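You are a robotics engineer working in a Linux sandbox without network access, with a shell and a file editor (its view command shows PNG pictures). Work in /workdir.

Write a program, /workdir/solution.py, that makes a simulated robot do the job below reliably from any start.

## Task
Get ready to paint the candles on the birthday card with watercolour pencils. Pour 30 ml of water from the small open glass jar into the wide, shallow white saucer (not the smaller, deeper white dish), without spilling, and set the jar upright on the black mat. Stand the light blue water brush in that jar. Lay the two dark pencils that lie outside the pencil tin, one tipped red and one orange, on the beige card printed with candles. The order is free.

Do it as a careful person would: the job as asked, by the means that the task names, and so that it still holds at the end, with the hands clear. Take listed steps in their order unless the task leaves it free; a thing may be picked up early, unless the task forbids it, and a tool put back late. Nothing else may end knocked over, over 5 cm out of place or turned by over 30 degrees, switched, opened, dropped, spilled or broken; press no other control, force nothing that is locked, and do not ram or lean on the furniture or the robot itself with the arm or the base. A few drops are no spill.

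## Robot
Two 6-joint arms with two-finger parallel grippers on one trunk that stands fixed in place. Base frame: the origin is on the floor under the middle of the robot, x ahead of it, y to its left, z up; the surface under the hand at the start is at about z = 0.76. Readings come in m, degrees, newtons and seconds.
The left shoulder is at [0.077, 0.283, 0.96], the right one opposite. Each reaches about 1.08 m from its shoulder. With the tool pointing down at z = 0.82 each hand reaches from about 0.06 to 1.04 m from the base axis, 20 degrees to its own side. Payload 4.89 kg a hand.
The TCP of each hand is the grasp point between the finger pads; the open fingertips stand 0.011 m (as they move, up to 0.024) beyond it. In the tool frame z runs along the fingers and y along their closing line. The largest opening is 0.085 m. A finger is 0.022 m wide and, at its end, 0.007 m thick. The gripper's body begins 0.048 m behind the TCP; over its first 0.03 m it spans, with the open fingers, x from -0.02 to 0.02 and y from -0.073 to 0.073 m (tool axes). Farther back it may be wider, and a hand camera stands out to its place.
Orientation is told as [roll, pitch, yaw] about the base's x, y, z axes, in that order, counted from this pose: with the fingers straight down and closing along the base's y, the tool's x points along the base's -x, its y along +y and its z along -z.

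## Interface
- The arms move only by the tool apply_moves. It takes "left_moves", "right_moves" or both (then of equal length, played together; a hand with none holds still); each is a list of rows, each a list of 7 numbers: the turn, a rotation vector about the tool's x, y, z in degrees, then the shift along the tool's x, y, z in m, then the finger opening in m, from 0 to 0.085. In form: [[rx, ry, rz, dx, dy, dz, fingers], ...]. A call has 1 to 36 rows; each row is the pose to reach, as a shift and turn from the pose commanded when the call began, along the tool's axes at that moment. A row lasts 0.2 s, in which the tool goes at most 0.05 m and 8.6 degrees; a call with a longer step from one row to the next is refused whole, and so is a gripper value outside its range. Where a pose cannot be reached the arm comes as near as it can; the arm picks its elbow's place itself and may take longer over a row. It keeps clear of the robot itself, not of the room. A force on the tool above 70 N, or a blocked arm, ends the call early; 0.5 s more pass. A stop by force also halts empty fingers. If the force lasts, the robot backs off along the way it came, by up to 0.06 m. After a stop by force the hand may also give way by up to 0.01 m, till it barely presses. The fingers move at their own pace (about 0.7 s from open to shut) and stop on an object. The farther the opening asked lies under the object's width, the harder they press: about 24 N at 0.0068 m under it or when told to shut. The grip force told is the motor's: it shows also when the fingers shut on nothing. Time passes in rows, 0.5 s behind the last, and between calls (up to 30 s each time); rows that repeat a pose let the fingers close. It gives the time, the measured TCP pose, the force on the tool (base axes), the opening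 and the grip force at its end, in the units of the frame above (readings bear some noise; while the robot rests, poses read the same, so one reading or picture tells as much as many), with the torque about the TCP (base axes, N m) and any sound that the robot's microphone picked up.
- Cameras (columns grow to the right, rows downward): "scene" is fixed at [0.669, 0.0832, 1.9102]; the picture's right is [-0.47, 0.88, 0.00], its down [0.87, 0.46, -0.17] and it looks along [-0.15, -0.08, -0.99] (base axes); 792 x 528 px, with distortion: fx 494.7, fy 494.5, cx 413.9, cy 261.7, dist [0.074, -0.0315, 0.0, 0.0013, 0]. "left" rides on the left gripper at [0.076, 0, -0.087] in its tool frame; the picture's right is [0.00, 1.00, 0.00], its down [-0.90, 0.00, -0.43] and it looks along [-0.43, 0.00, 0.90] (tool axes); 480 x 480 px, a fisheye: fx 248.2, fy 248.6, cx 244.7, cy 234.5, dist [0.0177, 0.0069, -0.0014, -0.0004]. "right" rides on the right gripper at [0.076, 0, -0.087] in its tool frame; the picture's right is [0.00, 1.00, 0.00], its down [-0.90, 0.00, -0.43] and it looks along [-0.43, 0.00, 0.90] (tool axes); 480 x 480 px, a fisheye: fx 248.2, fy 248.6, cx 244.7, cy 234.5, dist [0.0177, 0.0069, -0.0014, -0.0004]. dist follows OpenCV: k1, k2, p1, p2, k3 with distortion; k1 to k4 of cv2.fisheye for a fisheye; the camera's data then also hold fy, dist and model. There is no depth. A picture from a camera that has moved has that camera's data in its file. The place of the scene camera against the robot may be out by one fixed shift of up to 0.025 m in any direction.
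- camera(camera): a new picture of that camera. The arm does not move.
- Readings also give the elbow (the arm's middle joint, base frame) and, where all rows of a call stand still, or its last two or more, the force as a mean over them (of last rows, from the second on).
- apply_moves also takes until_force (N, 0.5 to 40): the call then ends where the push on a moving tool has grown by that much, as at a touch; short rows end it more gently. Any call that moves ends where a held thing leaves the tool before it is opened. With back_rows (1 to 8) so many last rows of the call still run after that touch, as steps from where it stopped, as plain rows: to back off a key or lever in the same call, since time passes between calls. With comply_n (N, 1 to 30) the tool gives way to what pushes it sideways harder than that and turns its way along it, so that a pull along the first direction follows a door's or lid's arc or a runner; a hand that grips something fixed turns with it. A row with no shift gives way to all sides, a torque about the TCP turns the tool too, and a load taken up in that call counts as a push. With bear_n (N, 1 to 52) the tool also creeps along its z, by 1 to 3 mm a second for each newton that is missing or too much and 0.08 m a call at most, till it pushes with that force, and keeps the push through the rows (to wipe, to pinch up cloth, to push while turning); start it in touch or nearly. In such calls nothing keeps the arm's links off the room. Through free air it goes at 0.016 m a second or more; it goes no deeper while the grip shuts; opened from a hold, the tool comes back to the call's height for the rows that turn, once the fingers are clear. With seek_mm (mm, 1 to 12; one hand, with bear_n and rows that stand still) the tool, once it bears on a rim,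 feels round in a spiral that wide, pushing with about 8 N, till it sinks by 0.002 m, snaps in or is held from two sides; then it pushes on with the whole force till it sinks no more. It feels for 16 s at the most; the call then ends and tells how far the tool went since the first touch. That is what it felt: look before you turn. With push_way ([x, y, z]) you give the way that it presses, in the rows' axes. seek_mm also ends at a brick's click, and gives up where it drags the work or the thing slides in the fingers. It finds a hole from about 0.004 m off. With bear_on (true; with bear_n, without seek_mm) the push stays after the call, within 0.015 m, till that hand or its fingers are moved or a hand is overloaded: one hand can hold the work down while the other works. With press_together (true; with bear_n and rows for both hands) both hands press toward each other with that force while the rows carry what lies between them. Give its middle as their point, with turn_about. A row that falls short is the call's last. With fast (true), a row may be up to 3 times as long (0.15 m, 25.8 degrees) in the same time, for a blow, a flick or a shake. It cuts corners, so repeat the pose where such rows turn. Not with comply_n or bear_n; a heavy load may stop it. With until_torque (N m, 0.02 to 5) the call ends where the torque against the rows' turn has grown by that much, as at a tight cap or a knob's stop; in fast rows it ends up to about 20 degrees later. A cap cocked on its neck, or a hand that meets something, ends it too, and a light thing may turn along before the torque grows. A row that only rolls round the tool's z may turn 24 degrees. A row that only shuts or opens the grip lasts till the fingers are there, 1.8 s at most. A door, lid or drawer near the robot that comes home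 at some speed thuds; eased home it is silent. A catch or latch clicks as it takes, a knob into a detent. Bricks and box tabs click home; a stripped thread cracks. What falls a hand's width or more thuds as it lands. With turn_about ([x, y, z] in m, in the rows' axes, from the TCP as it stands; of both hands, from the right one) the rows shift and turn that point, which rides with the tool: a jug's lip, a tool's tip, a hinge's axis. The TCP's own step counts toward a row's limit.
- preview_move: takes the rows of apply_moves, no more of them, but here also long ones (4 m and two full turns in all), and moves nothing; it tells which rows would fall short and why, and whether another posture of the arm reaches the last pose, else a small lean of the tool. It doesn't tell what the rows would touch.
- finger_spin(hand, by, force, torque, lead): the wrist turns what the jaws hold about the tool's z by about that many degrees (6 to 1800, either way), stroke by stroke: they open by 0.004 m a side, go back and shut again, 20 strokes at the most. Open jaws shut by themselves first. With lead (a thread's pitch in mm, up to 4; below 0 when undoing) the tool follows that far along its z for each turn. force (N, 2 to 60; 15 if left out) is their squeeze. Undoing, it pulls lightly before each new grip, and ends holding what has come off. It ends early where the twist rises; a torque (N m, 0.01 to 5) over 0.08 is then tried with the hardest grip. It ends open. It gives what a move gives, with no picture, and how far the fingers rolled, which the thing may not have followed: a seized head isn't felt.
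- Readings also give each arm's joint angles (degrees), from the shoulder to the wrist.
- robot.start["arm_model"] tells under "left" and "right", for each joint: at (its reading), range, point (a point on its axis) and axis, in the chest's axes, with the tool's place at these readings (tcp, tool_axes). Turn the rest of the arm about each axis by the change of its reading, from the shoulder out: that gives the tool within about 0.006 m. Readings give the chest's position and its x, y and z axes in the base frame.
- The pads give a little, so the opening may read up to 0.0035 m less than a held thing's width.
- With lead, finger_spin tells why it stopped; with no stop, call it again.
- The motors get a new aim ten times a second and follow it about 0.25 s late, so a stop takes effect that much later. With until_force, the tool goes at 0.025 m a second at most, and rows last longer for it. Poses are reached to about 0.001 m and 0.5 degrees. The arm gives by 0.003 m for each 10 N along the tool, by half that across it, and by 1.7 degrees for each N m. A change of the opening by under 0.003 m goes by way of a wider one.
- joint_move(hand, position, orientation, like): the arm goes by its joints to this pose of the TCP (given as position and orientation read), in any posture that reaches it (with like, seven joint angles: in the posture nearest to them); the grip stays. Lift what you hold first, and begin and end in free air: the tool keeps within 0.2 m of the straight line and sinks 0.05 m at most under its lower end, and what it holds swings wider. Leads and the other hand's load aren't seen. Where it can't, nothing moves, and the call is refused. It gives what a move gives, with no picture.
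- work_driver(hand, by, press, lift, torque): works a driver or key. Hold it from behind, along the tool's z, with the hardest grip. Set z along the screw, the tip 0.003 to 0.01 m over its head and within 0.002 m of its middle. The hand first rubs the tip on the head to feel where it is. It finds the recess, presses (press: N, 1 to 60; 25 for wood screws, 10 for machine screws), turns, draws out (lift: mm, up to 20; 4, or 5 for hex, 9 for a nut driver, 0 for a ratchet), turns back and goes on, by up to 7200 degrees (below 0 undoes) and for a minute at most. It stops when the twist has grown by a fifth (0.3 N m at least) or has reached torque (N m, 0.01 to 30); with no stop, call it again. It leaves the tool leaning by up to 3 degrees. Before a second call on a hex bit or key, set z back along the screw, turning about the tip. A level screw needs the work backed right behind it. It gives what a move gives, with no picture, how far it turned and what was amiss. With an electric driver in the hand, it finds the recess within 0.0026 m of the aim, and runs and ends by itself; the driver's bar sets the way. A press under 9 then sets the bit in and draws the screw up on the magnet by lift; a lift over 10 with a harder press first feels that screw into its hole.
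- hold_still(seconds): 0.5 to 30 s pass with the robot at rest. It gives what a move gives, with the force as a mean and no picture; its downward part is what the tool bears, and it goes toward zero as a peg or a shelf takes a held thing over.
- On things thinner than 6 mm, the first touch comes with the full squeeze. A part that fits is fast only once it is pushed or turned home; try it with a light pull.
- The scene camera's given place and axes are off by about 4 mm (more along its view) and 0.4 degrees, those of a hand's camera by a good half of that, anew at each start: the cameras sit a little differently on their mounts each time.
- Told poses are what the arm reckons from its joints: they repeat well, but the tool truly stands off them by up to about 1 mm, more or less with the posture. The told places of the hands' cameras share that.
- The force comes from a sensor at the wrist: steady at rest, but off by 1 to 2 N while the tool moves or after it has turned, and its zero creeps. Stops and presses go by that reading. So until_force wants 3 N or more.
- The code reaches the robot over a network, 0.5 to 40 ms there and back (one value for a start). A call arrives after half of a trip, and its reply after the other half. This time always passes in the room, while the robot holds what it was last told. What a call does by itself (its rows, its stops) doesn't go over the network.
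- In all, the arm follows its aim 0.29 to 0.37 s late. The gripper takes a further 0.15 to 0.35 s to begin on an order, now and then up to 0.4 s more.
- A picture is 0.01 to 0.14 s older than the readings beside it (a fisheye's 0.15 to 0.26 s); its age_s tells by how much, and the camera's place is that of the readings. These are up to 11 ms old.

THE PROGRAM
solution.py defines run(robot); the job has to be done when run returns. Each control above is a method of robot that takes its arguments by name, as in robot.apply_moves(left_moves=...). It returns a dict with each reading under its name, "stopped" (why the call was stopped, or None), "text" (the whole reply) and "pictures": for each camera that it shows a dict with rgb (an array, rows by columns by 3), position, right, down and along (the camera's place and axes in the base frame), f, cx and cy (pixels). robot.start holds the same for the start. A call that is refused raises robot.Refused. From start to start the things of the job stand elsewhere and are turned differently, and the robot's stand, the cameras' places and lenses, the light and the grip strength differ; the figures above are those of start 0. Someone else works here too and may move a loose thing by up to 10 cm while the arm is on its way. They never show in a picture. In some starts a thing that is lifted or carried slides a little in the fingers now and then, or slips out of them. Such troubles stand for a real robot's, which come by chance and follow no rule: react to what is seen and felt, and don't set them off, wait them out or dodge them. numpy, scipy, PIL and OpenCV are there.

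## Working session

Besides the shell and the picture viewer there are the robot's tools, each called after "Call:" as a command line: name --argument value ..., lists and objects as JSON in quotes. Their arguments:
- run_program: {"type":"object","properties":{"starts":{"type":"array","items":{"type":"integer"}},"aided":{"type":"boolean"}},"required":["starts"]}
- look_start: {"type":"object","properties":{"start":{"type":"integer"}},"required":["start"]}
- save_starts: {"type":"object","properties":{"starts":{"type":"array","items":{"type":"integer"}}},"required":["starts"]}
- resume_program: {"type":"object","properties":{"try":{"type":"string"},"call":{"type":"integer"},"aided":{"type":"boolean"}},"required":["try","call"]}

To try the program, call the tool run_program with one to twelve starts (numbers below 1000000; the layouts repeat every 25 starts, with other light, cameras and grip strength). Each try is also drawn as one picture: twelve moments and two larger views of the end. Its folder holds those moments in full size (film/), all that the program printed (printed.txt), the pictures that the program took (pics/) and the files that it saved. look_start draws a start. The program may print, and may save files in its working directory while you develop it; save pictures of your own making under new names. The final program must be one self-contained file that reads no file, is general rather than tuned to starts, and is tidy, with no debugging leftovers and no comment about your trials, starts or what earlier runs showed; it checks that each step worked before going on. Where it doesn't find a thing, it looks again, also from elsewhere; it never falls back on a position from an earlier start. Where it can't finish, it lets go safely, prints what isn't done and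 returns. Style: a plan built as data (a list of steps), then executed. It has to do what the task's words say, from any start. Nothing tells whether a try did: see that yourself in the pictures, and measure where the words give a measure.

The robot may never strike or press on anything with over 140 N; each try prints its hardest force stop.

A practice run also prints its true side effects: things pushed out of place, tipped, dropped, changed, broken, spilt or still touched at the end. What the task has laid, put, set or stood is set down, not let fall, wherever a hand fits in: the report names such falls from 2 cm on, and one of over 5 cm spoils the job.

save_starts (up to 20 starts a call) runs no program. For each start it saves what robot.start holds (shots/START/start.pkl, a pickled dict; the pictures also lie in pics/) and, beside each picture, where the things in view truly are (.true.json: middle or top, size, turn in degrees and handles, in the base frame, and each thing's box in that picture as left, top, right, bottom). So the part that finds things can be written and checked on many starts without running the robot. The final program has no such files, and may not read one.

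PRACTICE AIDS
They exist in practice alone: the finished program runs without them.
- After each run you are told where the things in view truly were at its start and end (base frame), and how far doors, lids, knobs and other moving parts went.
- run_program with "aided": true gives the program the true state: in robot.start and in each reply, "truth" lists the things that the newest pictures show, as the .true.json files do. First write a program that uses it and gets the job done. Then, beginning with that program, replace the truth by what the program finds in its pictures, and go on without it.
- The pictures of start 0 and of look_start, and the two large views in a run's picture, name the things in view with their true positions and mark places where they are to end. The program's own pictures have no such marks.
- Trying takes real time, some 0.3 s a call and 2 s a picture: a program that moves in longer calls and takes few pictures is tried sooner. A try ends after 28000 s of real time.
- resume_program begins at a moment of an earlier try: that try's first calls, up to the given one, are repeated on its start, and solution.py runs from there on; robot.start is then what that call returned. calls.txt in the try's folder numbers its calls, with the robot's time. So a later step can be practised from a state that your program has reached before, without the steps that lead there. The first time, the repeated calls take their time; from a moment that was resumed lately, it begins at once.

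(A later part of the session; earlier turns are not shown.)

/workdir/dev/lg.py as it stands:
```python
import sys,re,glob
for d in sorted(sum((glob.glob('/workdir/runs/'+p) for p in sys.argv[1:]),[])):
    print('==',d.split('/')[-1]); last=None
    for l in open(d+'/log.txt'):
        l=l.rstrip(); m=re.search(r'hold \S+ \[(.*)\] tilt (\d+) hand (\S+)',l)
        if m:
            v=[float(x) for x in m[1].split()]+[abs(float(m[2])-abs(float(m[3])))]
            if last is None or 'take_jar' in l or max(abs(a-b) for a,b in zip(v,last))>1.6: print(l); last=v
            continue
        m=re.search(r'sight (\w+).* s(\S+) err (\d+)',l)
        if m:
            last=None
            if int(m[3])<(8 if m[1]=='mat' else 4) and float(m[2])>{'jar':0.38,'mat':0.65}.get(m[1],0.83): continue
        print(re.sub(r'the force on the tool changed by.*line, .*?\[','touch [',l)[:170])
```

Call:
run_program --starts '[3,6,11,12,14,18,19,13]' --aided true

```text
start 3: the program ran to its end; ended at 656 s after 399 calls; force stops 0; side effects: spilled 5 ml or g; something was spilt; picture: runs/017_start3/film.png
truly, at the start (base frame, m): water jar middle [0.957, -0.047, 0.788], turned -167.0 degrees; mixing saucer middle [0.675, -0.29, 0.768], turned -90.0 degrees; craft mat top [0.838, 0.137, 0.762], turned -90.0 degrees; water brush middle [0.712, 0.072, 0.769], turned -87.0 degrees; scarlet pencil middle [0.443, 0.263, 0.763], turned -160.0 degrees; birthday card middle [0.85, 0.085, 0.763], its own corners [[0.731, 0.133, 0.763], [0.757, -0.004, 0.763], [0.969, 0.036, 0.763], [0.943, 0.173, 0.763]], 100% lying open; orange pencil middle [0.471, -0.266, 0.763], turned 173.0 degrees; lemon pencil middle [0.738, 0.364, 0.769], turned -119.0 degrees; yellow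 pencil middle [0.745, 0.359, 0.769], turned -119.0 degrees; cherry pencil middle [0.767, 0.347, 0.769], turned -119.0 degrees; magenta pencil middle [0.774, 0.343, 0.769], turned -119.0 degrees; crimson pencil middle [0.781, 0.34, 0.769], turned -119.0 degrees; violet pencil middle [0.788, 0.334, 0.769], turned -119.0 degrees; indigo pencil middle [0.795, 0.331, 0.769], turned -119.0 degrees; cobalt pencil middle [0.804, 0.329, 0.769], turned -119.0 degrees; navy pencil middle [0.81, 0.323, 0.769], turned -119.0 degrees
truly, at the end (base frame, m): water jar middle [0.685, 0.193, 0.788], turned -179.0 degrees; mixing saucer middle [0.675, -0.29, 0.768], turned -90.0 degrees; craft mat top [0.838, 0.137, 0.762], turned -90.0 degrees; water brush middle [0.69, 0.222, 0.82], turned -101.0 degrees; scarlet pencil middle [0.852, 0.06, 0.767], turned -168.0 degrees; birthday card middle [0.85, 0.082, 0.763], its own corners [[0.731, 0.129, 0.763], [0.758, -0.008, 0.763], [0.97, 0.035, 0.763], [0.942, 0.172, 0.763]], 100% lying open; orange pencil middle [0.844, 0.105, 0.767], turned -169.0 degrees; sponge middle [0.66, -0.42, 0.776]; paint rag middle [0.665, -0.585, 0.762], its own corners [[0.595, -0.523, 0.76], [0.594, -0.53, 0.762], [0.598, -0.529, 0.764], [0.601, -0.525, 0.765]], 27% lying open; small spray bottle trigger middle [0.791, -0.63, 0.94], turned to -0.0 degrees (shut 0.0, open 20.0)
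truly, parts that move: small spray bottle trigger turns from 0 (shut) to 20 (open) degrees: -0 at the start, -0 to -0 on the way, -0 at the end; heat tool switch slides from 0 (shut) to 12 (open) mm: 0 at the start, 0 to 0 on the way, 0 at the end
Trouble: the left hand did not get there: INJECTED drop
Trouble: the left hand did not get there: INJECTED drop
Trouble: something is in the way of the fingers
Trouble: something is in the way of the fingers
Trouble: the left hand did not get there: INJECTED drop
Trouble: something is in the way of the fingers
Trouble: something is in the way of the fingers
Trouble: something is in the way of the fingers
Trouble: something is in the way of the fingers
Done; about 32 ml poured.

start 6: the program ran to its end; ended at 529 s after 335 calls; force stops 1, the hardest at 70 N; side effects: spilled 19 ml or g; something was spilt; picture: runs/017_start6/film.png
truly, at the start (base frame, m): water jar middle [0.987, -0.007, 0.788], turned 16.0 degrees; mixing saucer middle [0.653, -0.303, 0.768], turned -180.0 degrees; craft mat top [0.838, 0.137, 0.762], turned -90.0 degrees; water brush middle [0.712, 0.072, 0.769], turned -85.0 degrees; scarlet pencil middle [0.364, 0.072, 0.763], turned -63.0 degrees; birthday card middle [0.85, 0.085, 0.763], its own corners [[0.731, 0.133, 0.763], [0.757, -0.004, 0.763], [0.969, 0.036, 0.763], [0.943, 0.173, 0.763]], 100% lying open; orange pencil middle [0.513, -0.273, 0.763], turned -100.0 degrees; sponge middle [0.66, -0.42, 0.776]; brush cap middle [0.65, -0.157, 0.768], turned 10.0 degrees; small spray bottle trigger middle [0.791, -0.63, 0.94], turned to -0.0 degrees (shut 0.0, open 20.0); paint rag middle [0.665, -0.585, 0.762], its own corners [[0.595, -0.523, 0.76],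 [0.594, -0.53, 0.762], [0.598, -0.529, 0.764], [0.601, -0.525, 0.765]], 27% lying open; lemon pencil middle [0.738, 0.364, 0.769], turned -119.0 degrees; yellow pencil middle [0.745, 0.359, 0.769], turned -119.0 degrees; cherry pencil middle [0.767, 0.347, 0.769], turned -119.0 degrees; heat tool switch middle [0.91, -0.382, 0.81], slid to 0.0 (shut 0.0, open 0.012); magenta pencil middle [0.774, 0.343, 0.769], turned -119.0 degrees
truly, at the end (base frame, m): water jar middle [0.713, 0.198, 0.788], turned 74.0 degrees; mixing saucer middle [0.653, -0.303, 0.768], turned -180.0 degrees; craft mat top [0.838, 0.138, 0.762], turned -90.0 degrees; water brush middle [0.72, 0.103, 0.769], turned -116.0 degrees; scarlet pencil middle [0.853, 0.061, 0.767], turned 11.0 degrees; birthday card middle [0.85, 0.082, 0.763], its own corners [[0.731, 0.13, 0.763], [0.757, -0.007, 0.763], [0.969, 0.033, 0.763], [0.943, 0.171, 0.763]], 100% lying open; orange pencil middle [0.827, 0.072, 0.767], turned 7.0 degrees; sponge middle [0.66, -0.42, 0.776]; paint rag middle [0.665, -0.585, 0.762], its own corners [[0.595, -0.523, 0.76], [0.594, -0.53, 0.762], [0.598, -0.529, 0.764], [0.601, -0.525, 0.765]], 27% lying open; small spray bottle trigger middle [0.791, -0.63, 0.94], turned to -0.0 degrees (shut 0.0, open 20.0)
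truly, parts that move: small spray bottle trigger turns from 0 (shut) to 20 (open) degrees: -0 at the start, -0 to -0 on the way, -0 at the end; heat tool switch slides from 0 (shut) to 12 (open) mm: 0 at the start, 0 to 0 on the way, 0 at the end
Trouble: the left hand did not get there: INJECTED drop
Trouble: the left hand did not get there: INJECTED drop
Trouble: the left hand did not get there: INJECTED drop
Trouble: something is in the way of the fingers
Trouble: something is in the way of the fingers
Trouble: the left hand did not get there: stopped in row 2 (left hand): the force on the tool passed its limit at 70 N (the readings are from after the stop); the commanded pose is now the measured one
Trouble: something is in the way of the fingers
Trouble: something is in the way of the fingers
Not done: stand the water brush in the jar

start 11: the program ran to its end; ended at 464 s after 299 calls; force stops 0; side effects: spilled 5 ml or g; something was spilt; picture: runs/017_start11/film.png
truly, at the start (base frame, m): water jar middle [0.931, 0.132, 0.788], turned -171.0 degrees; mixing saucer middle [0.625, -0.19, 0.768], turned -90.0 degrees; craft mat top [0.788, 0.237, 0.762], turned -90.0 degrees; water brush middle [0.662, 0.172, 0.769], turned -88.0 degrees; scarlet pencil middle [0.471, 0.576, 0.763], turned 108.0 degrees; birthday card middle [0.8, 0.185, 0.763], its own corners [[0.681, 0.233, 0.763], [0.707, 0.096, 0.763], [0.919, 0.136, 0.763], [0.893, 0.273, 0.763]], 100% lying open; orange pencil middle [0.441, 0.28, 0.763], turned -1.0 degrees; brush cap middle [0.6, -0.057, 0.768], turned 10.0 degrees; lemon pencil middle [0.688, 0.464, 0.769], turned -119.0 degrees; yellow pencil middle [0.695, 0.459, 0.769], turned -119.0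 degrees; cherry pencil middle [0.717, 0.447, 0.769], turned -119.0 degrees; magenta pencil middle [0.724, 0.443, 0.769], turned -119.0 degrees; crimson pencil middle [0.731, 0.44, 0.769], turned -119.0 degrees; violet pencil middle [0.738, 0.434, 0.769], turned -119.0 degrees; indigo pencil middle [0.745, 0.431, 0.769], turned -119.0 degrees; cobalt pencil middle [0.754, 0.429, 0.769], turned -119.0 degrees
truly, at the end (base frame, m): water jar middle [0.623, 0.285, 0.788], turned 135.0 degrees; mixing saucer middle [0.625, -0.19, 0.768], turned -90.0 degrees; craft mat top [0.788, 0.237, 0.762], turned -90.0 degrees; water brush middle [0.712, 0.251, 0.769], turned 166.0 degrees; scarlet pencil middle [0.798, 0.219, 0.767], turned 180.0 degrees; birthday card middle [0.8, 0.185, 0.763], its own corners [[0.681, 0.233, 0.763], [0.707, 0.096, 0.763], [0.919, 0.136, 0.763], [0.893, 0.273, 0.763]], 100% lying open; orange pencil middle [0.803, 0.166, 0.767], turned 11.0 degrees; paint rag middle [0.615, -0.485, 0.762], its own corners [[0.545, -0.423, 0.76], [0.544, -0.43, 0.762], [0.548, -0.429, 0.764], [0.552, -0.425, 0.765]], 27% lying open; sponge middle [0.61, -0.32, 0.776]; lemon pencil middle [0.688, 0.464, 0.769], turned -119.0 degrees; yellow pencil middle [0.695, 0.459, 0.769], turned -119.0 degrees
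truly, parts that move: small spray bottle trigger turns from 0 (shut) to 20 (open) degrees: -0 at the start, -0 to -0 on the way, -0 at the end; heat tool switch slides from 0 (shut) to 12 (open) mm: 0 at the start, 0 to 0 on the way, 0 at the end
Trouble: the left hand did not get there: INJECTED drop
Trouble: the left hand did not get there: INJECTED drop
Trouble: the left hand did not get there: INJECTED drop
Trouble: something is in the way of the fingers
Trouble: something is in the way of the fingers
Trouble: something is in the way of the fingers
Trouble: something is in the way of the fingers
Trouble: something is in the way of the fingers
Not done: stand the water brush in the jar

start 12: the program ran to its end; ended at 791 s after 435 calls; force stops 0; side effects: none; picture: runs/017_start12/film.png
truly, at the start (base frame, m): water jar middle [0.976, -0.027, 0.788], turned 79.0 degrees; mixing saucer middle [0.625, -0.24, 0.768], turned -90.0 degrees; craft mat top [0.788, 0.187, 0.762], turned -90.0 degrees; water brush middle [0.662, 0.123, 0.769], turned -82.0 degrees; scarlet pencil middle [0.455, 0.367, 0.763], turned 16.0 degrees; birthday card middle [0.8, 0.135, 0.763], its own corners [[0.681, 0.184, 0.763], [0.707, 0.046, 0.763], [0.919, 0.086, 0.763], [0.893, 0.223, 0.763]], 100% lying open; orange pencil middle [0.46, 0.089, 0.763], turned 82.0 degrees; brush cap middle [0.6, -0.107, 0.768], turned 10.0 degrees; lemon pencil middle [0.688, 0.414, 0.769], turned -119.0 degrees; yellow pencil middle [0.695, 0.41, 0.769], turned -119.0 degrees; cherry pencil middle [0.717, 0.397, 0.769], turned -119.0 degrees; magenta pencil middle [0.724, 0.393, 0.769], turned -119.0 degrees; crimson pencil middle [0.731, 0.39, 0.769], turned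 -119.0 degrees; sponge middle [0.61, -0.37, 0.776]; violet pencil middle [0.738, 0.385, 0.769], turned -119.0 degrees; indigo pencil middle [0.745, 0.381, 0.769], turned -119.0 degrees
truly, at the end (base frame, m): water jar middle [0.634, 0.237, 0.788], turned 99.0 degrees; mixing saucer middle [0.625, -0.24, 0.768], turned -90.0 degrees; craft mat top [0.788, 0.187, 0.762], turned -90.0 degrees; water brush middle [0.662, 0.122, 0.769], turned 166.0 degrees; scarlet pencil middle [0.806, 0.121, 0.767], turned 10.0 degrees; birthday card middle [0.8, 0.135, 0.763], its own corners [[0.681, 0.184, 0.763], [0.707, 0.046, 0.763], [0.919, 0.086, 0.763], [0.893, 0.223, 0.763]], 100% lying open; orange pencil middle [0.625, 0.12, 0.773], turned 38.0 degrees; paint rag middle [0.615, -0.535, 0.762], its own corners [[0.545, -0.473, 0.76], [0.544, -0.48, 0.762], [0.548, -0.479, 0.764], [0.552, -0.475, 0.765]], 27% lying open; small spray bottle trigger middle [0.741, -0.58, 0.94], turned to -0.0 degrees (shut 0.0, open 20.0); sponge middle [0.61, -0.37, 0.776]; lemon pencil middle [0.688, 0.414, 0.769], turned -119.0 degrees; pencil tin lid middle [0.675, 0.665, 0.763], turned -86.0 degrees; yellow pencil middle [0.695, 0.41, 0.769], turned -119.0 degrees
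truly, parts that move: small spray bottle trigger turns from 0 (shut) to 20 (open) degrees: -0 at the start, -0 to -0 on the way, -0 at the end; heat tool switch slides from 0 (shut) to 12 (open) mm: 0 at the start, 0 to 0 on the way, 0 at the end
Trouble: the left hand did not get there: INJECTED drop
Trouble: the fingers do not hold what they should
Trouble: the pencil is never where it was last seen
Trouble: the pencil is never where it was last seen
Trouble: no way to take the pencil to the card
Trouble: no way to take the pencil to the card
Trouble: no way to take the pencil to the card
Trouble: something is in the way of the fingers
Trouble: something is in the way of the fingers
Trouble: something is in the way of the fingers
Trouble: something is in the way of the fingers
Trouble: something is in the way of the fingers
Trouble: something is in the way of the fingers
Not done: lay both pencils on the card
Not done: stand the water brush in the jar

start 14: the program ran to its end; ended at 440 s after 265 calls; force stops 0; side effects: none; picture: runs/017_start14/film.png
truly, at the start (base frame, m): water jar middle [0.978, 0.002, 0.788], turned -88.0 degrees; mixing saucer middle [0.638, -0.24, 0.768], turned 74.0 degrees; craft mat top [0.788, 0.188, 0.762], turned -90.0 degrees; water brush middle [0.662, 0.123, 0.769], turned -82.0 degrees; scarlet pencil middle [0.407, 0.346, 0.763], turned 172.0 degrees; birthday card middle [0.8, 0.135, 0.763], its own corners [[0.681, 0.184, 0.763], [0.707, 0.046, 0.763], [0.919, 0.086, 0.763], [0.893, 0.223, 0.763]], 100% lying open; orange pencil middle [0.479, 0.107, 0.763], turned 142.0 degrees; brush cap middle [0.6, -0.107, 0.768], turned 10.0 degrees; scrap paper middle [0.741, -0.042, 0.763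], its own corners [[0.64, 0.038, 0.763], [0.627, -0.102, 0.763], [0.843, -0.121, 0.763], [0.855, 0.018, 0.763]], 100% lying open; lemon pencil middle [0.688, 0.414, 0.769], turned -119.0 degrees; yellow pencil middle [0.695, 0.41, 0.769], turned -119.0 degrees; cherry pencil middle [0.717, 0.397, 0.769], turned -119.0 degrees; magenta pencil middle [0.724, 0.393, 0.769], turned -119.0 degrees; crimson pencil middle [0.731, 0.39, 0.769], turned -119.0 degrees; violet pencil middle [0.738, 0.385, 0.769], turned -119.0 degrees; indigo pencil middle [0.745, 0.381, 0.769], turned -119.0 degrees
truly, at the end (base frame, m): water jar middle [0.638, 0.236, 0.788], turned -68.0 degrees; mixing saucer middle [0.638, -0.24, 0.768], turned 74.0 degrees; craft mat top [0.788, 0.188, 0.762], turned -90.0 degrees; water brush middle [0.644, 0.265, 0.82], turned -102.0 degrees; scarlet pencil middle [0.794, 0.152, 0.767], turned -169.0 degrees; birthday card middle [0.8, 0.135, 0.763], its own corners [[0.681, 0.184, 0.763], [0.707, 0.046, 0.763], [0.919, 0.086, 0.763], [0.893, 0.223, 0.763]], 100% lying open; orange pencil middle [0.804, 0.115, 0.767], turned -169.0 degrees; paint rag middle [0.615, -0.535, 0.762], its own corners [[0.545, -0.473, 0.76], [0.544, -0.48, 0.762], [0.548, -0.479, 0.764], [0.552, -0.475, 0.765]], 27% lying open; small spray bottle trigger middle [0.741, -0.58, 0.94], turned to -0.0 degrees (shut 0.0, open 20.0); sponge middle [0.61, -0.37, 0.776]; lemon pencil middle [0.688, 0.414, 0.769], turned -119.0 degrees; pencil tin lid middle [0.675, 0.665, 0.763], turned -86.0 degrees; yellow pencil middle [0.695, 0.41, 0.769], turned -119.0 degrees
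truly, parts that move: small spray bottle trigger turns from 0 (shut) to 20 (open) degrees: -0 at the start, -0 to -0 on the way, -0 at the end; heat tool switch slides from 0 (shut) to 12 (open) mm: 0 at the start, 0 to 0 on the way, 0 at the end
Trouble: the left hand did not get there: INJECTED drop
Trouble: the left hand did not get there: INJECTED drop
Trouble: the left hand did not get there: INJECTED drop
Done; about 31 ml poured.

start 18: the program ran to its end; ended at 486 s after 314 calls; force stops 0; side effects: none; picture: runs/017_start18/film.png
truly, at the start (base frame, m): water jar middle [1.017, -0.006, 0.788], turned -26.0 degrees; mixing saucer middle [0.675, -0.19, 0.768], turned -90.0 degrees; craft mat top [0.838, 0.237, 0.762], turned -90.0 degrees; water brush middle [0.712, 0.173, 0.769], turned -83.0 degrees; scarlet pencil middle [0.356, 0.457, 0.763], turned -102.0 degrees; birthday card middle [0.85, 0.185, 0.763], its own corners [[0.731, 0.234, 0.763], [0.757, 0.096, 0.763], [0.969, 0.136, 0.763], [0.943, 0.273, 0.763]], 100% lying open; orange pencil middle [0.512, -0.049, 0.763], turned -143.0 degrees; lemon pencil middle [0.738, 0.464, 0.769], turned -119.0 degrees; yellow pencil middle [0.745, 0.46, 0.769], turned -119.0 degrees; cherry pencil middle [0.767, 0.447, 0.769], turned -119.0 degrees; magenta pencil middle [0.774, 0.443, 0.769], turned -119.0 degrees; crimson pencil middle [0.781, 0.44, 0.769], turned -119.0 degrees; violet pencil middle [0.788, 0.435, 0.769], turned -119.0 degrees; indigo pencil middle [0.795, 0.431, 0.769], turned -119.0 degrees; cobalt pencil middle [0.804, 0.429, 0.769], turned -119.0 degrees; navy pencil middle [0.81, 0.423, 0.769], turned -119.0 degrees
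truly, at the end (base frame, m): water jar middle [0.683, 0.275, 0.788], turned -7.0 degrees; mixing saucer middle [0.675, -0.19, 0.768], turned -90.0 degrees; craft mat top [0.838, 0.237, 0.762], turned -90.0 degrees; water brush middle [0.691, 0.303, 0.82], turned -108.0 degrees; scarlet pencil middle [0.853, 0.161, 0.767], turned -164.0 degrees; birthday card middle [0.85, 0.185, 0.763], its own corners [[0.731, 0.233, 0.763], [0.757, 0.096, 0.763], [0.969, 0.136, 0.763], [0.943, 0.273, 0.763]], 100% lying open; orange pencil middle [0.845, 0.203, 0.767], turned -170.0 degrees; paint rag middle [0.665, -0.485, 0.762], its own corners [[0.595, -0.423, 0.76], [0.594, -0.43, 0.762], [0.598, -0.429, 0.764], [0.602, -0.425, 0.765]], 27% lying open; small spray bottle trigger middle [0.791, -0.53, 0.94], turned to -0.0 degrees (shut 0.0, open 20.0); sponge middle [0.66, -0.32, 0.776]
truly, parts that move: small spray bottle trigger turns from 0 (shut) to 20 (open) degrees: -0 at the start, -0 to -0 on the way, -0 at the end; heat tool switch slides from 0 (shut) to 12 (open) mm: 0 at the start, 0 to 0 on the way, 0 at the end
Trouble: the left hand did not get there: INJECTED drop
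Trouble: the left hand did not get there: INJECTED drop
Trouble: something is in the way of the fingers
Trouble: the left hand did not get there: INJECTED drop
Done; about 31 ml poured.

start 19: the program ran to its end; ended at 447 s after 280 calls; force stops 0; side effects: none; picture: runs/017_start19/film.png
truly, at the start (base frame, m): water jar middle [0.877, 0.085, 0.788], turned -107.0 degrees; mixing saucer middle [0.446, -0.28, 0.768], turned -1.0 degrees; craft mat top [0.688, 0.137, 0.762], turned -90.0 degrees; water brush middle [0.562, 0.072, 0.769], turned -82.0 degrees; scarlet pencil middle [0.234, 0.236, 0.763], turned 78.0 degrees; birthday card middle [0.7, 0.085, 0.763], its own corners [[0.581, 0.133, 0.763], [0.607, -0.004, 0.763], [0.819, 0.036, 0.763], [0.793, 0.173, 0.763]], 100% lying open; orange pencil middle [0.364, 0.032, 0.763], turned 159.0 degrees; magenta pencil middle [0.624, 0.343, 0.769], turned -119.0 degrees; cherry pencil middle [0.617, 0.347, 0.769], turned -119.0 degrees; crimson pencil middle [0.631, 0.34, 0.769], turned -119.0 degrees; violet pencil middle [0.638, 0.335, 0.769], turned -119.0 degrees; indigo pencil middle [0.645, 0.331, 0.769], turned -119.0 degrees; yellow pencil middle [0.595, 0.359, 0.769], turned -119.0 degrees; cobalt pencil middle [0.654, 0.329, 0.769], turned -119.0 degrees; lemon pencil middle [0.588, 0.364, 0.769], turned -119.0 degrees; navy pencil middle [0.66, 0.323, 0.769], turned -119.0 degrees
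truly, at the end (base frame, m): water jar middle [0.555, 0.174, 0.788], turned -108.0 degrees; mixing saucer middle [0.446, -0.28, 0.768], turned -1.0 degrees; craft mat top [0.688, 0.137, 0.762], turned -90.0 degrees; water brush middle [0.569, 0.2, 0.82], turned 60.0 degrees; scarlet pencil middle [0.234, 0.236, 0.763], turned 78.0 degrees; birthday card middle [0.7, 0.085, 0.763], its own corners [[0.581, 0.133, 0.763], [0.607, -0.004, 0.763], [0.819, 0.036, 0.763], [0.793, 0.173, 0.763]], 100% lying open; orange pencil middle [0.699, 0.066, 0.767], turned -169.0 degrees; small spray bottle trigger middle [0.641, -0.63, 0.94], turned to -0.0 degrees (shut 0.0, open 20.0); sponge middle [0.51, -0.42, 0.776]; paint rag middle [0.515, -0.585, 0.762], its own corners [[0.445, -0.523, 0.76], [0.444, -0.53, 0.762], [0.448, -0.529, 0.764], [0.451, -0.525, 0.765]], 27% lying open; pencil tin lid middle [0.575, 0.615, 0.763], turned -86.0 degrees; small spray bottle middle [0.67, -0.64, 0.872], turned -20.0 degrees; lemon pencil middle [0.588, 0.364, 0.769], turned -119.0 degrees; yellow pencil middle [0.595, 0.359, 0.769], turned -119.0 degrees; cherry pencil middle [0.617, 0.347, 0.769], turned -119.0 degrees; magenta pencil middle [0.624, 0.343, 0.769], turned -119.0 degrees
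truly, parts that move: small spray bottle trigger turns from 0 (shut) to 20 (open) degrees: -0 at the start, -0 to -0 on the way, -0 at the end; heat tool switch slides from 0 (shut) to 12 (open) mm: 0 at the start, 0 to 0 on the way, 0 at the end
Trouble: the left hand did not get there: INJECTED drop
Trouble: no way to take the pencil to the card
Trouble: no way to take the pencil to the card
Trouble: no way to take the pencil to the card
Trouble: no way to take the pencil to the card
Trouble: no way to take the pencil to the card
Trouble: no way to take the pencil to the card
Trouble: the left hand did not get there: INJECTED drop
Trouble: something is in the way of the fingers
Trouble: the jar is no longer under the brush
Not done: lay both pencils on the card

start 13: the program ran to its end; ended at 592 s after 357 calls; force stops 0; side effects: none; picture: runs/017_start13/film.png
truly, at the start (base frame, m): water jar middle [0.972, -0.1, 0.788], turned -16.0 degrees; mixing saucer middle [0.725, -0.29, 0.768], turned -90.0 degrees; craft mat top [0.888, 0.137, 0.762], turned -90.0 degrees; water brush middle [0.762, 0.072, 0.769], turned -91.0 degrees; scarlet pencil middle [0.474, 0.273, 0.763], turned -7.0 degrees; birthday card middle [0.9, 0.085, 0.763], its own corners [[0.781, 0.133, 0.763], [0.807, -0.004, 0.763], [1.019, 0.036, 0.763], [0.993, 0.173, 0.763]], 100% lying open; orange pencil middle [0.618, -0.27, 0.763], turned -108.0 degrees; brush cap middle [0.7, -0.157, 0.768], turned 10.0 degrees; sponge middle [0.71, -0.42, 0.776]; lemon pencil middle [0.788, 0.364, 0.769], turned -119.0 degrees; yellow pencil middle [0.795, 0.359, 0.769], turned -119.0 degrees; cherry pencil middle [0.817, 0.347, 0.769], turned -119.0 degrees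; magenta pencil middle [0.824, 0.343, 0.769], turned -119.0 degrees; crimson pencil middle [0.831, 0.34, 0.769], turned -119.0 degrees; violet pencil middle [0.838, 0.334, 0.769], turned -119.0 degrees; indigo pencil middle [0.845, 0.331, 0.769], turned -119.0 degrees
truly, at the end (base frame, m): water jar middle [0.741, 0.182, 0.788], turned 6.0 degrees; mixing saucer middle [0.725, -0.29, 0.768], turned -90.0 degrees; craft mat top [0.888, 0.137, 0.762], turned -90.0 degrees; water brush middle [0.747, 0.21, 0.82], turned -74.0 degrees; scarlet pencil middle [0.9, 0.064, 0.767], turned 11.0 degrees; birthday card middle [0.9, 0.086, 0.763], its own corners [[0.782, 0.138, 0.763], [0.805, 0.0, 0.763], [1.018, 0.034, 0.763], [0.996, 0.172, 0.763]], 100% lying open; orange pencil middle [0.9, 0.107, 0.767], turned -175.0 degrees; sponge middle [0.71, -0.42, 0.776]; paint rag middle [0.715, -0.585, 0.762], its own corners [[0.645, -0.523, 0.76], [0.644, -0.53, 0.762], [0.648, -0.529, 0.764], [0.651, -0.525, 0.765]], 27% lying open
truly, parts that move: heat tool switch slides from 0 (shut) to 12 (open) mm: 0 at the start, 0 to 0 on the way, 0 at the end; small spray bottle trigger turns from 0 (shut) to 20 (open) degrees: -0 at the start, -0 to -0 on the way, -0 at the end
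Trouble: the left hand did not get there: INJECTED drop
Trouble: the left hand did not get there: INJECTED drop
Trouble: something is in the way of the fingers
Trouble: something is in the way of the fingers
Trouble: something is in the way of the fingers
Trouble: something is in the way of the fingers
Trouble: the left hand did not get there: INJECTED drop
Done; about 36 ml poured.
```

```bash
cd /workdir; python dev/lg.py 017_start3 017_start6 017_start11 | cut -c1-150
```

```text
== 017_start11
 14  24.4   15 sight jar 6 [0.933 0.136] 0 s0.50 err 4 11.6s
 36  78.6  112   hold carry [-0. -1.  5.] tilt 0 hand 0.0 gap 0.0736 y55 p-25
 38  80.2  117     seat [-0. -0.  6.] p-23.2 r0.2 m0.72
 60 100.8  177   hold tip_jar [ 1. -0.  5.] tilt 16 hand 15.3 gap 0.0736 y22 p-10
101 150.4  478 STOP stopped in row 14 (left hand): touch [0.0, 0.0, -1.5] [0.1, 0.4, -0.9]
106 159.0  489 pool 44.56
122 190.0  530 STOP INJECTED drop [0.1, -0.6, 2.0] [0.0, 0.1, -0.9]
122 190.0  530 PRINT Trouble: the left hand did not get there: INJECTED drop
166 261.1  640 sight pencil 1 [0.795 0.246] 159 s0.81 err 2 0.1s
168 262.6  643 sight pencil 1 [0.794 0.244] 161 s0.77 err 1 0.2s
171 267.7  650 STOP stopped in row 7 (left hand): touch [-0.5, -0.1, 0.6] [-0.1, 0.3, 0.2]
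176 276.2  664 STOP INJECTED drop [0.0, -0.3, 0.2] [0.1, 0.6, -0.7]
176 276.2  664 PRINT Trouble: the left hand did not get there: INJECTED drop
197 306.6  724 STOP INJECTED drop [-0.7, 0.1, 0.0] [0.9, -0.3, -0.5]
197 306.6  724 PRINT Trouble: the left hand did not get there: INJECTED drop
216 335.9  779 sight brush 6 [0.714 0.254] 76 s0.97 err 4 0.4s
225 358.2  819 STOP stopped in row 2 (left hand): touch [1.7, -1.2, 2.2] [0.3, 0.2, -1.0]
225 358.2  819 PRINT Trouble: something is in the way of the fingers
240 379.0  864 STOP stopped in row 3 (left hand): touch [2.0, -0.9, 2.1] [0.2, 0.5, -0.3]
240 379.0  864 PRINT Trouble: something is in the way of the fingers
255 399.9  907 STOP stopped in row 3 (left hand): touch [1.9, -0.3, 2.1] [0.3, 0.0, -0.6]
255 399.9  907 PRINT Trouble: something is in the way of the fingers
270 421.5  954 STOP stopped in row 3 (left hand): touch [2.0, 0.0, 1.9] [0.0, 0.2, -0.7]
270 421.5  954 PRINT Trouble: something is in the way of the fingers
285 442.9 1003 STOP stopped in row 4 (left hand): touch [2.8, -0.7, 3.0] [-0.1, -0.6, -0.3]
285 442.9 1003 PRINT Trouble: something is in the way of the fingers
287 445.1 1010 STOP stopped in row 4 (left hand): touch [2.9, -1.1, 3.0] [-0.3, -0.3, -1.0]
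296 463.8 1047 PRINT Not done: stand the water brush in the jar
== 017_start3
 14  22.8   -0 sight mat 6 [0.845 0.144] -0 s0.80 err 10 1.0s
 14  22.8   12 sight jar 6 [ 0.962 -0.048] 0 s0.48 err 5 9.9s
 35  69.2   88   hold carry [ 1. -1.  5.] tilt 0 hand 0.0 gap 0.0736 y60 p-25
 55  87.6  142   hold tip_jar [ 1. -1.  4.] tilt 15 hand 14.9 gap 0.0736 y-0 p-10
 96 137.8  432 STOP stopped in row 15 (right hand): touch [-0.4, 0.2, -0.1] [-0.3, 0.8, 1.1]
101 146.5  444 pool 43.75
118 184.3  489 STOP INJECTED drop [-0.2, 0.2, -0.2] [-0.4, -0.1, 0.7]
118 184.3  489 PRINT Trouble: the left hand did not get there: INJECTED drop
162 257.6  600 sight pencil 1 [ 0.74  -0.036] -173 s0.91 err 5 0.1s
167 264.0  609 STOP stopped in row 7 (left hand): touch [0.1, -0.1, 1.2] [0.3, -0.1, 1.1]
172 273.6  626 STOP INJECTED drop [0.2, 0.1, 0.4] [0.0, 0.0, 0.8]
172 273.6  626 PRINT Trouble: the left hand did not get there: INJECTED drop
195 321.9  719 sight pencil 1 [0.811 0.077] -171 s0.98 err 4 0.4s
197 323.5  723 sight pencil 1 [0.811 0.076] -171 s0.98 err 4 0.2s
200 328.2  731 STOP stopped in row 7 (left hand): touch [0.4, 0.0, 1.2] [0.4, 0.1, 0.5]
200 328.2  731 PRINT Trouble: something is in the way of the fingers
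210 339.1  752 sight pencil 1 [0.811 0.077] -172 s0.99 err 4 0.1s
213 343.8  760 STOP stopped in row 7 (left hand): touch [0.2, -0.5, 0.4] [0.3, -0.6, 0.8]
213 343.8  760 PRINT Trouble: something is in the way of the fingers
223 354.9  778 sight pencil 1 [0.811 0.077] -171 s0.99 err 4 0.1s
240 383.8  825 sight pencil 1 NONE 0.2s
255 409.8  864 sight jar 6 [0.702 0.189] 0 s0.55 err 5 4.8s
261 431.8  892 sight pencil 1 [0.874 0.024] -136 s0.79 err 2 0.1s
264 436.7  901 STOP stopped in row 7 (left hand): touch [-0.1, 0.6, 0.8] [0.0, -0.1, 0.8]
290 475.7  968 STOP INJECTED drop [0.0, -0.4, -0.7] [0.2, -0.9, 1.2]
290 475.7  968 PRINT Trouble: the left hand did not get there: INJECTED drop
310 506.2 1019 sight brush 6 [0.76  0.125] 80 s0.98 err 5 0.7s
316 528.2 1046 sight brush 1 [0.754 0.13 ] 76 s0.98 err 4 0.1s
319 532.0 1061 STOP stopped in row 2 (left hand): touch [1.6, -0.9, 2.6] [-0.1, -0.3, 2.0]
319 532.0 1061 PRINT Trouble: something is in the way of the fingers
331 549.3 1105 sight brush 1 [0.754 0.13 ] 78 s0.97 err 4 0.1s
334 553.1 1116 STOP stopped in row 2 (left hand): touch [1.3, -1.2, 4.2] [0.5, -0.2, 1.1]
334 553.1 1116 PRINT Trouble: something is in the way of the fingers
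349 574.9 1168 STOP stopped in row 3 (left hand): touch [1.2, -2.1, 2.8] [-0.3, -0.7, 1.2]
349 574.9 1168 PRINT Trouble: something is in the way of the fingers
351 577.4 1176 STOP stopped in row 6 (left hand): touch [1.9, -1.4, 3.9] [0.4, -0.6, 1.3]
362 596.2 1218 sight brush 1 [0.757 0.13 ] 77 s0.97 err 4 0.1s
365 600.2 1232 STOP stopped in row 4 (left hand): touch [1.7, -1.4, 3.4] [0.5, -0.5, 1.0]
365 600.2 1232 PRINT Trouble: something is in the way of the fingers
367 602.3 1240 STOP stopped in row 4 (left hand): touch [1.9, -1.5, 3.0] [0.1, -0.9, 1.3]
396 656.4 1348 PRINT Done; about 32 ml poured.
== 017_start6
 14  21.8   11 sight jar 6 [ 0.989 -0.004] 0 s0.41 err 4 9.7s
 14  21.8   13 sight brush 6 [0.712 0.076] 87 s0.97 err 4 1.7s
 36  78.6  100   hold carry [ 1. -1.  5.] tilt 0 hand 0.0 gap 0.0732 y-45 p-38
 36  78.6  100     seat [ 2. -0.  4.] p-38.0 r0.2 m0.45
 38  80.4  105     seat [ 2. -0.  4.] p-38.0 r0.2 m0.44
 40  82.2  109     seat [10. -2. -1.] p-38.0 r-1.0 m0.52
 42  83.4  113     seat [10. -3. -1.] p-38.0 r-1.0 m0.52
 44  85.2  118     seat [ 1. -0.  6.] p-38.0 r0.5 m0.49
 46  87.2  123     seat [1. 0. 6.] p-38.0 r0.2 m0.48
 48  89.0  128     seat [1. 0. 6.] p-38.0 r0.2 m0.50
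 50  90.8  132     seat [6. 1. 3.] p-38.0 r0.2 m0.46
 52  92.4  137     seat [10. -4. -1.] p-38.0 r-1.0 m0.50
 54  93.6  142     seat [11. -2. -2.] p-38.0 r-0.5 m0.48
 56  95.2  147     seat [11. -4. -2.] p-38.0 r-0.8 m0.48
 58  97.0  152     seat [19. -5. -2.] p-38.0 r-0.5 m0.43
 59 101.5  159 STOP stopped in row 17 (left hand): touch [0.6, 1.3, 0.1] [-0.6, -0.5, -0.1]
 69 124.9  189 sight jar 1 [0.675 0.182] 0 s0.53 err 4 0.4s
 74 134.2  204   hold carry [3. 0. 5.] tilt 0 hand 0.0 gap 0.0732 y-10 p-25
 74 134.2  204     seat [4. 1. 4.] p-25.2 r0.2 m0.79
 98 156.2  272   hold tip_jar [ 4. -0.  4.] tilt 15 hand 14.9 gap 0.0732 y-1 p-10
139 205.5  510 STOP stopped in row 14 (right hand): touch [0.2, -1.1, 0.5] [0.2, 0.5, 0.2]
144 213.7  520 pool 43.63
161 251.1  569 STOP INJECTED drop [-4.1, -0.1, 0.3] [0.3, 0.8, 1.2]
161 251.1  569 PRINT Trouble: the left hand did not get there: INJECTED drop
181 279.4  618 sight jar 6 [0.692 0.177] 0 s0.59 err 4 6.1s
181 279.4  623 sight saucer 6 [ 0.653 -0.299] 0 s1.00 err 4 3.9s
205 328.6  708 sight pencil 1 [0.803 0.008] -4 s0.73 err 3 0.1s
207 330.0  712 sight pencil 1 [0.804 0.01 ] -7 s0.81 err 5 0.1s
214 342.5  738 STOP INJECTED drop [-1.4, -0.4, -0.3] [0.2, 0.1, 1.1]
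214 342.5  738 PRINT Trouble: the left hand did not get there: INJECTED drop
235 372.9  788 STOP INJECTED drop [0.0, -0.7, -0.7] [0.3, 0.8, 1.0]
235 372.9  788 PRINT Trouble: the left hand did not get there: INJECTED drop
255 402.9  832 sight jar 6 [0.692 0.178] 0 s0.64 err 4 4.3s
255 402.9  833 sight brush 6 [0.722 0.107] 75 s0.97 err 5 0.6s
264 426.6  881 STOP stopped in row 2 (left hand): touch [0.4, -1.8, 3.7] [0.3, 0.8, 1.6]
264 426.6  881 PRINT Trouble: something is in the way of the fingers
279 448.6 1006 STOP stopped in row 2 (left hand): touch [0.9, -2.0, 2.9] [0.6, 1.1, 1.5]
279 448.6 1006 PRINT Trouble: something is in the way of the fingers
292 467.9 1118 STOP stopped in row 2 (left hand): the force on the tool passed its limit at 70 N (the readings are from after the stop); the commanded
292 467.9 1118 PRINT Trouble: the left hand did not get there: stopped in row 2 (left hand): the force on the tool passed its limit at 70 N (the readi
307 489.0 1241 STOP stopped in row 2 (left hand): touch [-0.2, -0.8, 4.1] [-0.4, 0.4, 1.4]
307 489.0 1241 PRINT Trouble: something is in the way of the fingers
322 510.3 1381 STOP stopped in row 3 (left hand): touch [0.5, -0.5, 1.4] [0.4, 0.5, 1.5]
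322 510.3 1381 PRINT Trouble: something is in the way of the fingers
332 529.1 1483 PRINT Not done: stand the water brush in the jar
```

```bash
cd /workdir; printf 'def run(robot):\n    pass\n' > solution.py; sed -n 100,108p runs/017_start11/calls.txt | cut -c1-120
```

```text
100 147.0 s camera
101 150.4 s apply_moves
102 151.9 s apply_moves
103 153.5 s apply_moves
104 155.0 s apply_moves
105 159.0 s apply_moves
106 159.0 s camera
107 163.2 s apply_moves
108 163.2 s camera
```

Call:
resume_program --try "017_start11" --call 106

```text
start 11: the program ran to its end; ended at 159 s after 0 calls; force stops 0; side effects: none; picture: runs/018_start11/film.png
truly, at the start (base frame, m): water jar middle [0.931, 0.132, 0.788], turned -171.0 degrees; mixing saucer middle [0.625, -0.19, 0.768], turned -90.0 degrees; craft mat top [0.788, 0.237, 0.762], turned -90.0 degrees; water brush middle [0.662, 0.172, 0.769], turned -88.0 degrees; scarlet pencil middle [0.471, 0.576, 0.763], turned 108.0 degrees; birthday card middle [0.8, 0.185, 0.763], its own corners [[0.681, 0.233, 0.763], [0.707, 0.096, 0.763], [0.919, 0.136, 0.763], [0.893, 0.273, 0.763]], 100% lying open; orange pencil middle [0.441, 0.28, 0.763], turned -1.0 degrees; brush cap middle [0.6, -0.057, 0.768], turned 10.0 degrees; lemon pencil middle [0.688, 0.464, 0.769], turned -119.0 degrees; yellow pencil middle [0.695, 0.459, 0.769], turned -119.0 degrees; cherry pencil middle [0.717, 0.447, 0.769], turned -119.0 degrees; magenta pencil middle [0.724, 0.443, 0.769], turned -119.0 degrees; crimson pencil middle [0.731, 0.44, 0.769], turned -119.0 degrees; violet pencil middle [0.738, 0.434, 0.769], turned -119.0 degrees; indigo pencil middle [0.745, 0.431, 0.769], turned -119.0 degrees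; cobalt pencil middle [0.754, 0.429, 0.769], turned -119.0 degrees
truly, at the end (base frame, m): water jar middle [0.635, 0.282, 0.788], turned 134.0 degrees; mixing saucer middle [0.625, -0.19, 0.768], turned -90.0 degrees; craft mat top [0.788, 0.237, 0.762], turned -90.0 degrees; water brush middle [0.662, 0.172, 0.769], turned -88.0 degrees; scarlet pencil middle [0.471, 0.576, 0.763], turned 108.0 degrees; birthday card middle [0.8, 0.185, 0.763], its own corners [[0.681, 0.233, 0.763], [0.707, 0.096, 0.763], [0.919, 0.136, 0.763], [0.893, 0.273, 0.763]], 100% lying open; orange pencil middle [0.441, 0.28, 0.763], turned -1.0 degrees; sponge middle [0.61, -0.32, 0.776]; brush cap middle [0.6, -0.057, 0.768], turned 10.0 degrees; heat tool switch middle [0.86, -0.282, 0.81], slid to 0.0 (shut 0.0, open 0.012); scrap paper middle [0.741, 0.008, 0.763], its own corners [[0.64, 0.087, 0.763], [0.627, -0.052, 0.763], [0.842, -0.071, 0.763], [0.855, 0.068, 0.763]], 100% lying open; heat tool middle [0.846, -0.279, 0.783], turned -10.0 degrees; paint rag middle [0.615, -0.485, 0.762], its own corners [[0.545, -0.423, 0.76], [0.544, -0.43, 0.762], [0.548, -0.429, 0.764], [0.552, -0.425, 0.765]], 27% lying open; small spray bottle middle [0.77, -0.54, 0.872], turned -20.0 degrees; heat tool cord middle [0.907, -0.411, 0.767]
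truly, parts that move: small spray bottle trigger turns from 0 (shut) to 20 (open) degrees: -0 at the start, -0 to -0 on the way, -0 at the end; heat tool switch slides from 0 (shut) to 12 (open) mm: 0 at the start, 0 to 0 on the way, 0 at the end
```

Call:
resume_program --try "017_start3" --call 101

```text
start 3: the program ran to its end; ended at 146 s after 0 calls; force stops 0; side effects: none; picture: runs/019_start3/film.png
truly, at the start (base frame, m): water jar middle [0.957, -0.047, 0.788], turned -167.0 degrees; mixing saucer middle [0.675, -0.29, 0.768], turned -90.0 degrees; craft mat top [0.838, 0.137, 0.762], turned -90.0 degrees; water brush middle [0.712, 0.072, 0.769], turned -87.0 degrees; scarlet pencil middle [0.443, 0.263, 0.763], turned -160.0 degrees; birthday card middle [0.85, 0.085, 0.763], its own corners [[0.731, 0.133, 0.763], [0.757, -0.004, 0.763], [0.969, 0.036, 0.763], [0.943, 0.173, 0.763]], 100% lying open; orange pencil middle [0.471, -0.266, 0.763], turned 173.0 degrees; lemon pencil middle [0.738, 0.364, 0.769], turned -119.0 degrees; yellow pencil middle [0.745, 0.359, 0.769], turned -119.0 degrees; cherry pencil middle [0.767, 0.347, 0.769], turned -119.0 degrees; magenta pencil middle [0.774, 0.343, 0.769], turned -119.0 degrees; crimson pencil middle [0.781, 0.34, 0.769], turned -119.0 degrees; violet pencil middle [0.788, 0.334, 0.769], turned -119.0 degrees; indigo pencil middle [0.795, 0.331, 0.769], turned -119.0 degrees; cobalt pencil middle [0.804, 0.329, 0.769], turned -119.0 degrees; navy pencil middle [0.81, 0.323, 0.769], turned -119.0 degrees
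truly, at the end (base frame, m): water jar middle [0.697, 0.188, 0.788], turned 168.0 degrees; mixing saucer middle [0.675, -0.29, 0.768], turned -90.0 degrees; craft mat top [0.838, 0.137, 0.762], turned -90.0 degrees; water brush middle [0.712, 0.072, 0.769], turned -101.0 degrees; scarlet pencil middle [0.443, 0.263, 0.763], turned -160.0 degrees; birthday card middle [0.85, 0.085, 0.763], its own corners [[0.731, 0.133, 0.763], [0.757, -0.004, 0.763], [0.969, 0.036, 0.763], [0.943, 0.173, 0.763]], 100% lying open; orange pencil middle [0.471, -0.266, 0.763], turned 173.0 degrees; sponge middle [0.66, -0.42, 0.776]; brush cap middle [0.65, -0.157, 0.768], turned 10.0 degrees; heat tool switch middle [0.91, -0.382, 0.81], slid to 0.0 (shut 0.0, open 0.012); scrap paper middle [0.791, -0.092, 0.763], its own corners [[0.69, -0.013, 0.763], [0.677, -0.152, 0.763], [0.892, -0.171, 0.763], [0.905, -0.032, 0.763]], 100% lying open; heat tool middle [0.896, -0.379, 0.783], turned -10.0 degrees; paint rag middle [0.665, -0.585, 0.762], its own corners [[0.595, -0.523, 0.76], [0.594, -0.53, 0.762], [0.598, -0.529, 0.764], [0.601, -0.525, 0.765]], 27% lying open; small spray bottle trigger middle [0.791, -0.63, 0.94], turned to -0.0 degrees (shut 0.0, open 20.0); small spray bottle middle [0.82, -0.64, 0.872], turned -20.0 degrees; heat tool cord middle [0.957, -0.511, 0.767]
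truly, parts that move: small spray bottle trigger turns from 0 (shut) to 20 (open) degrees: -0 at the start, -0 to -0 on the way, -0 at the end; heat tool switch slides from 0 (shut) to 12 (open) mm: 0 at the start, 0 to 0 on the way, 0 at the end
```

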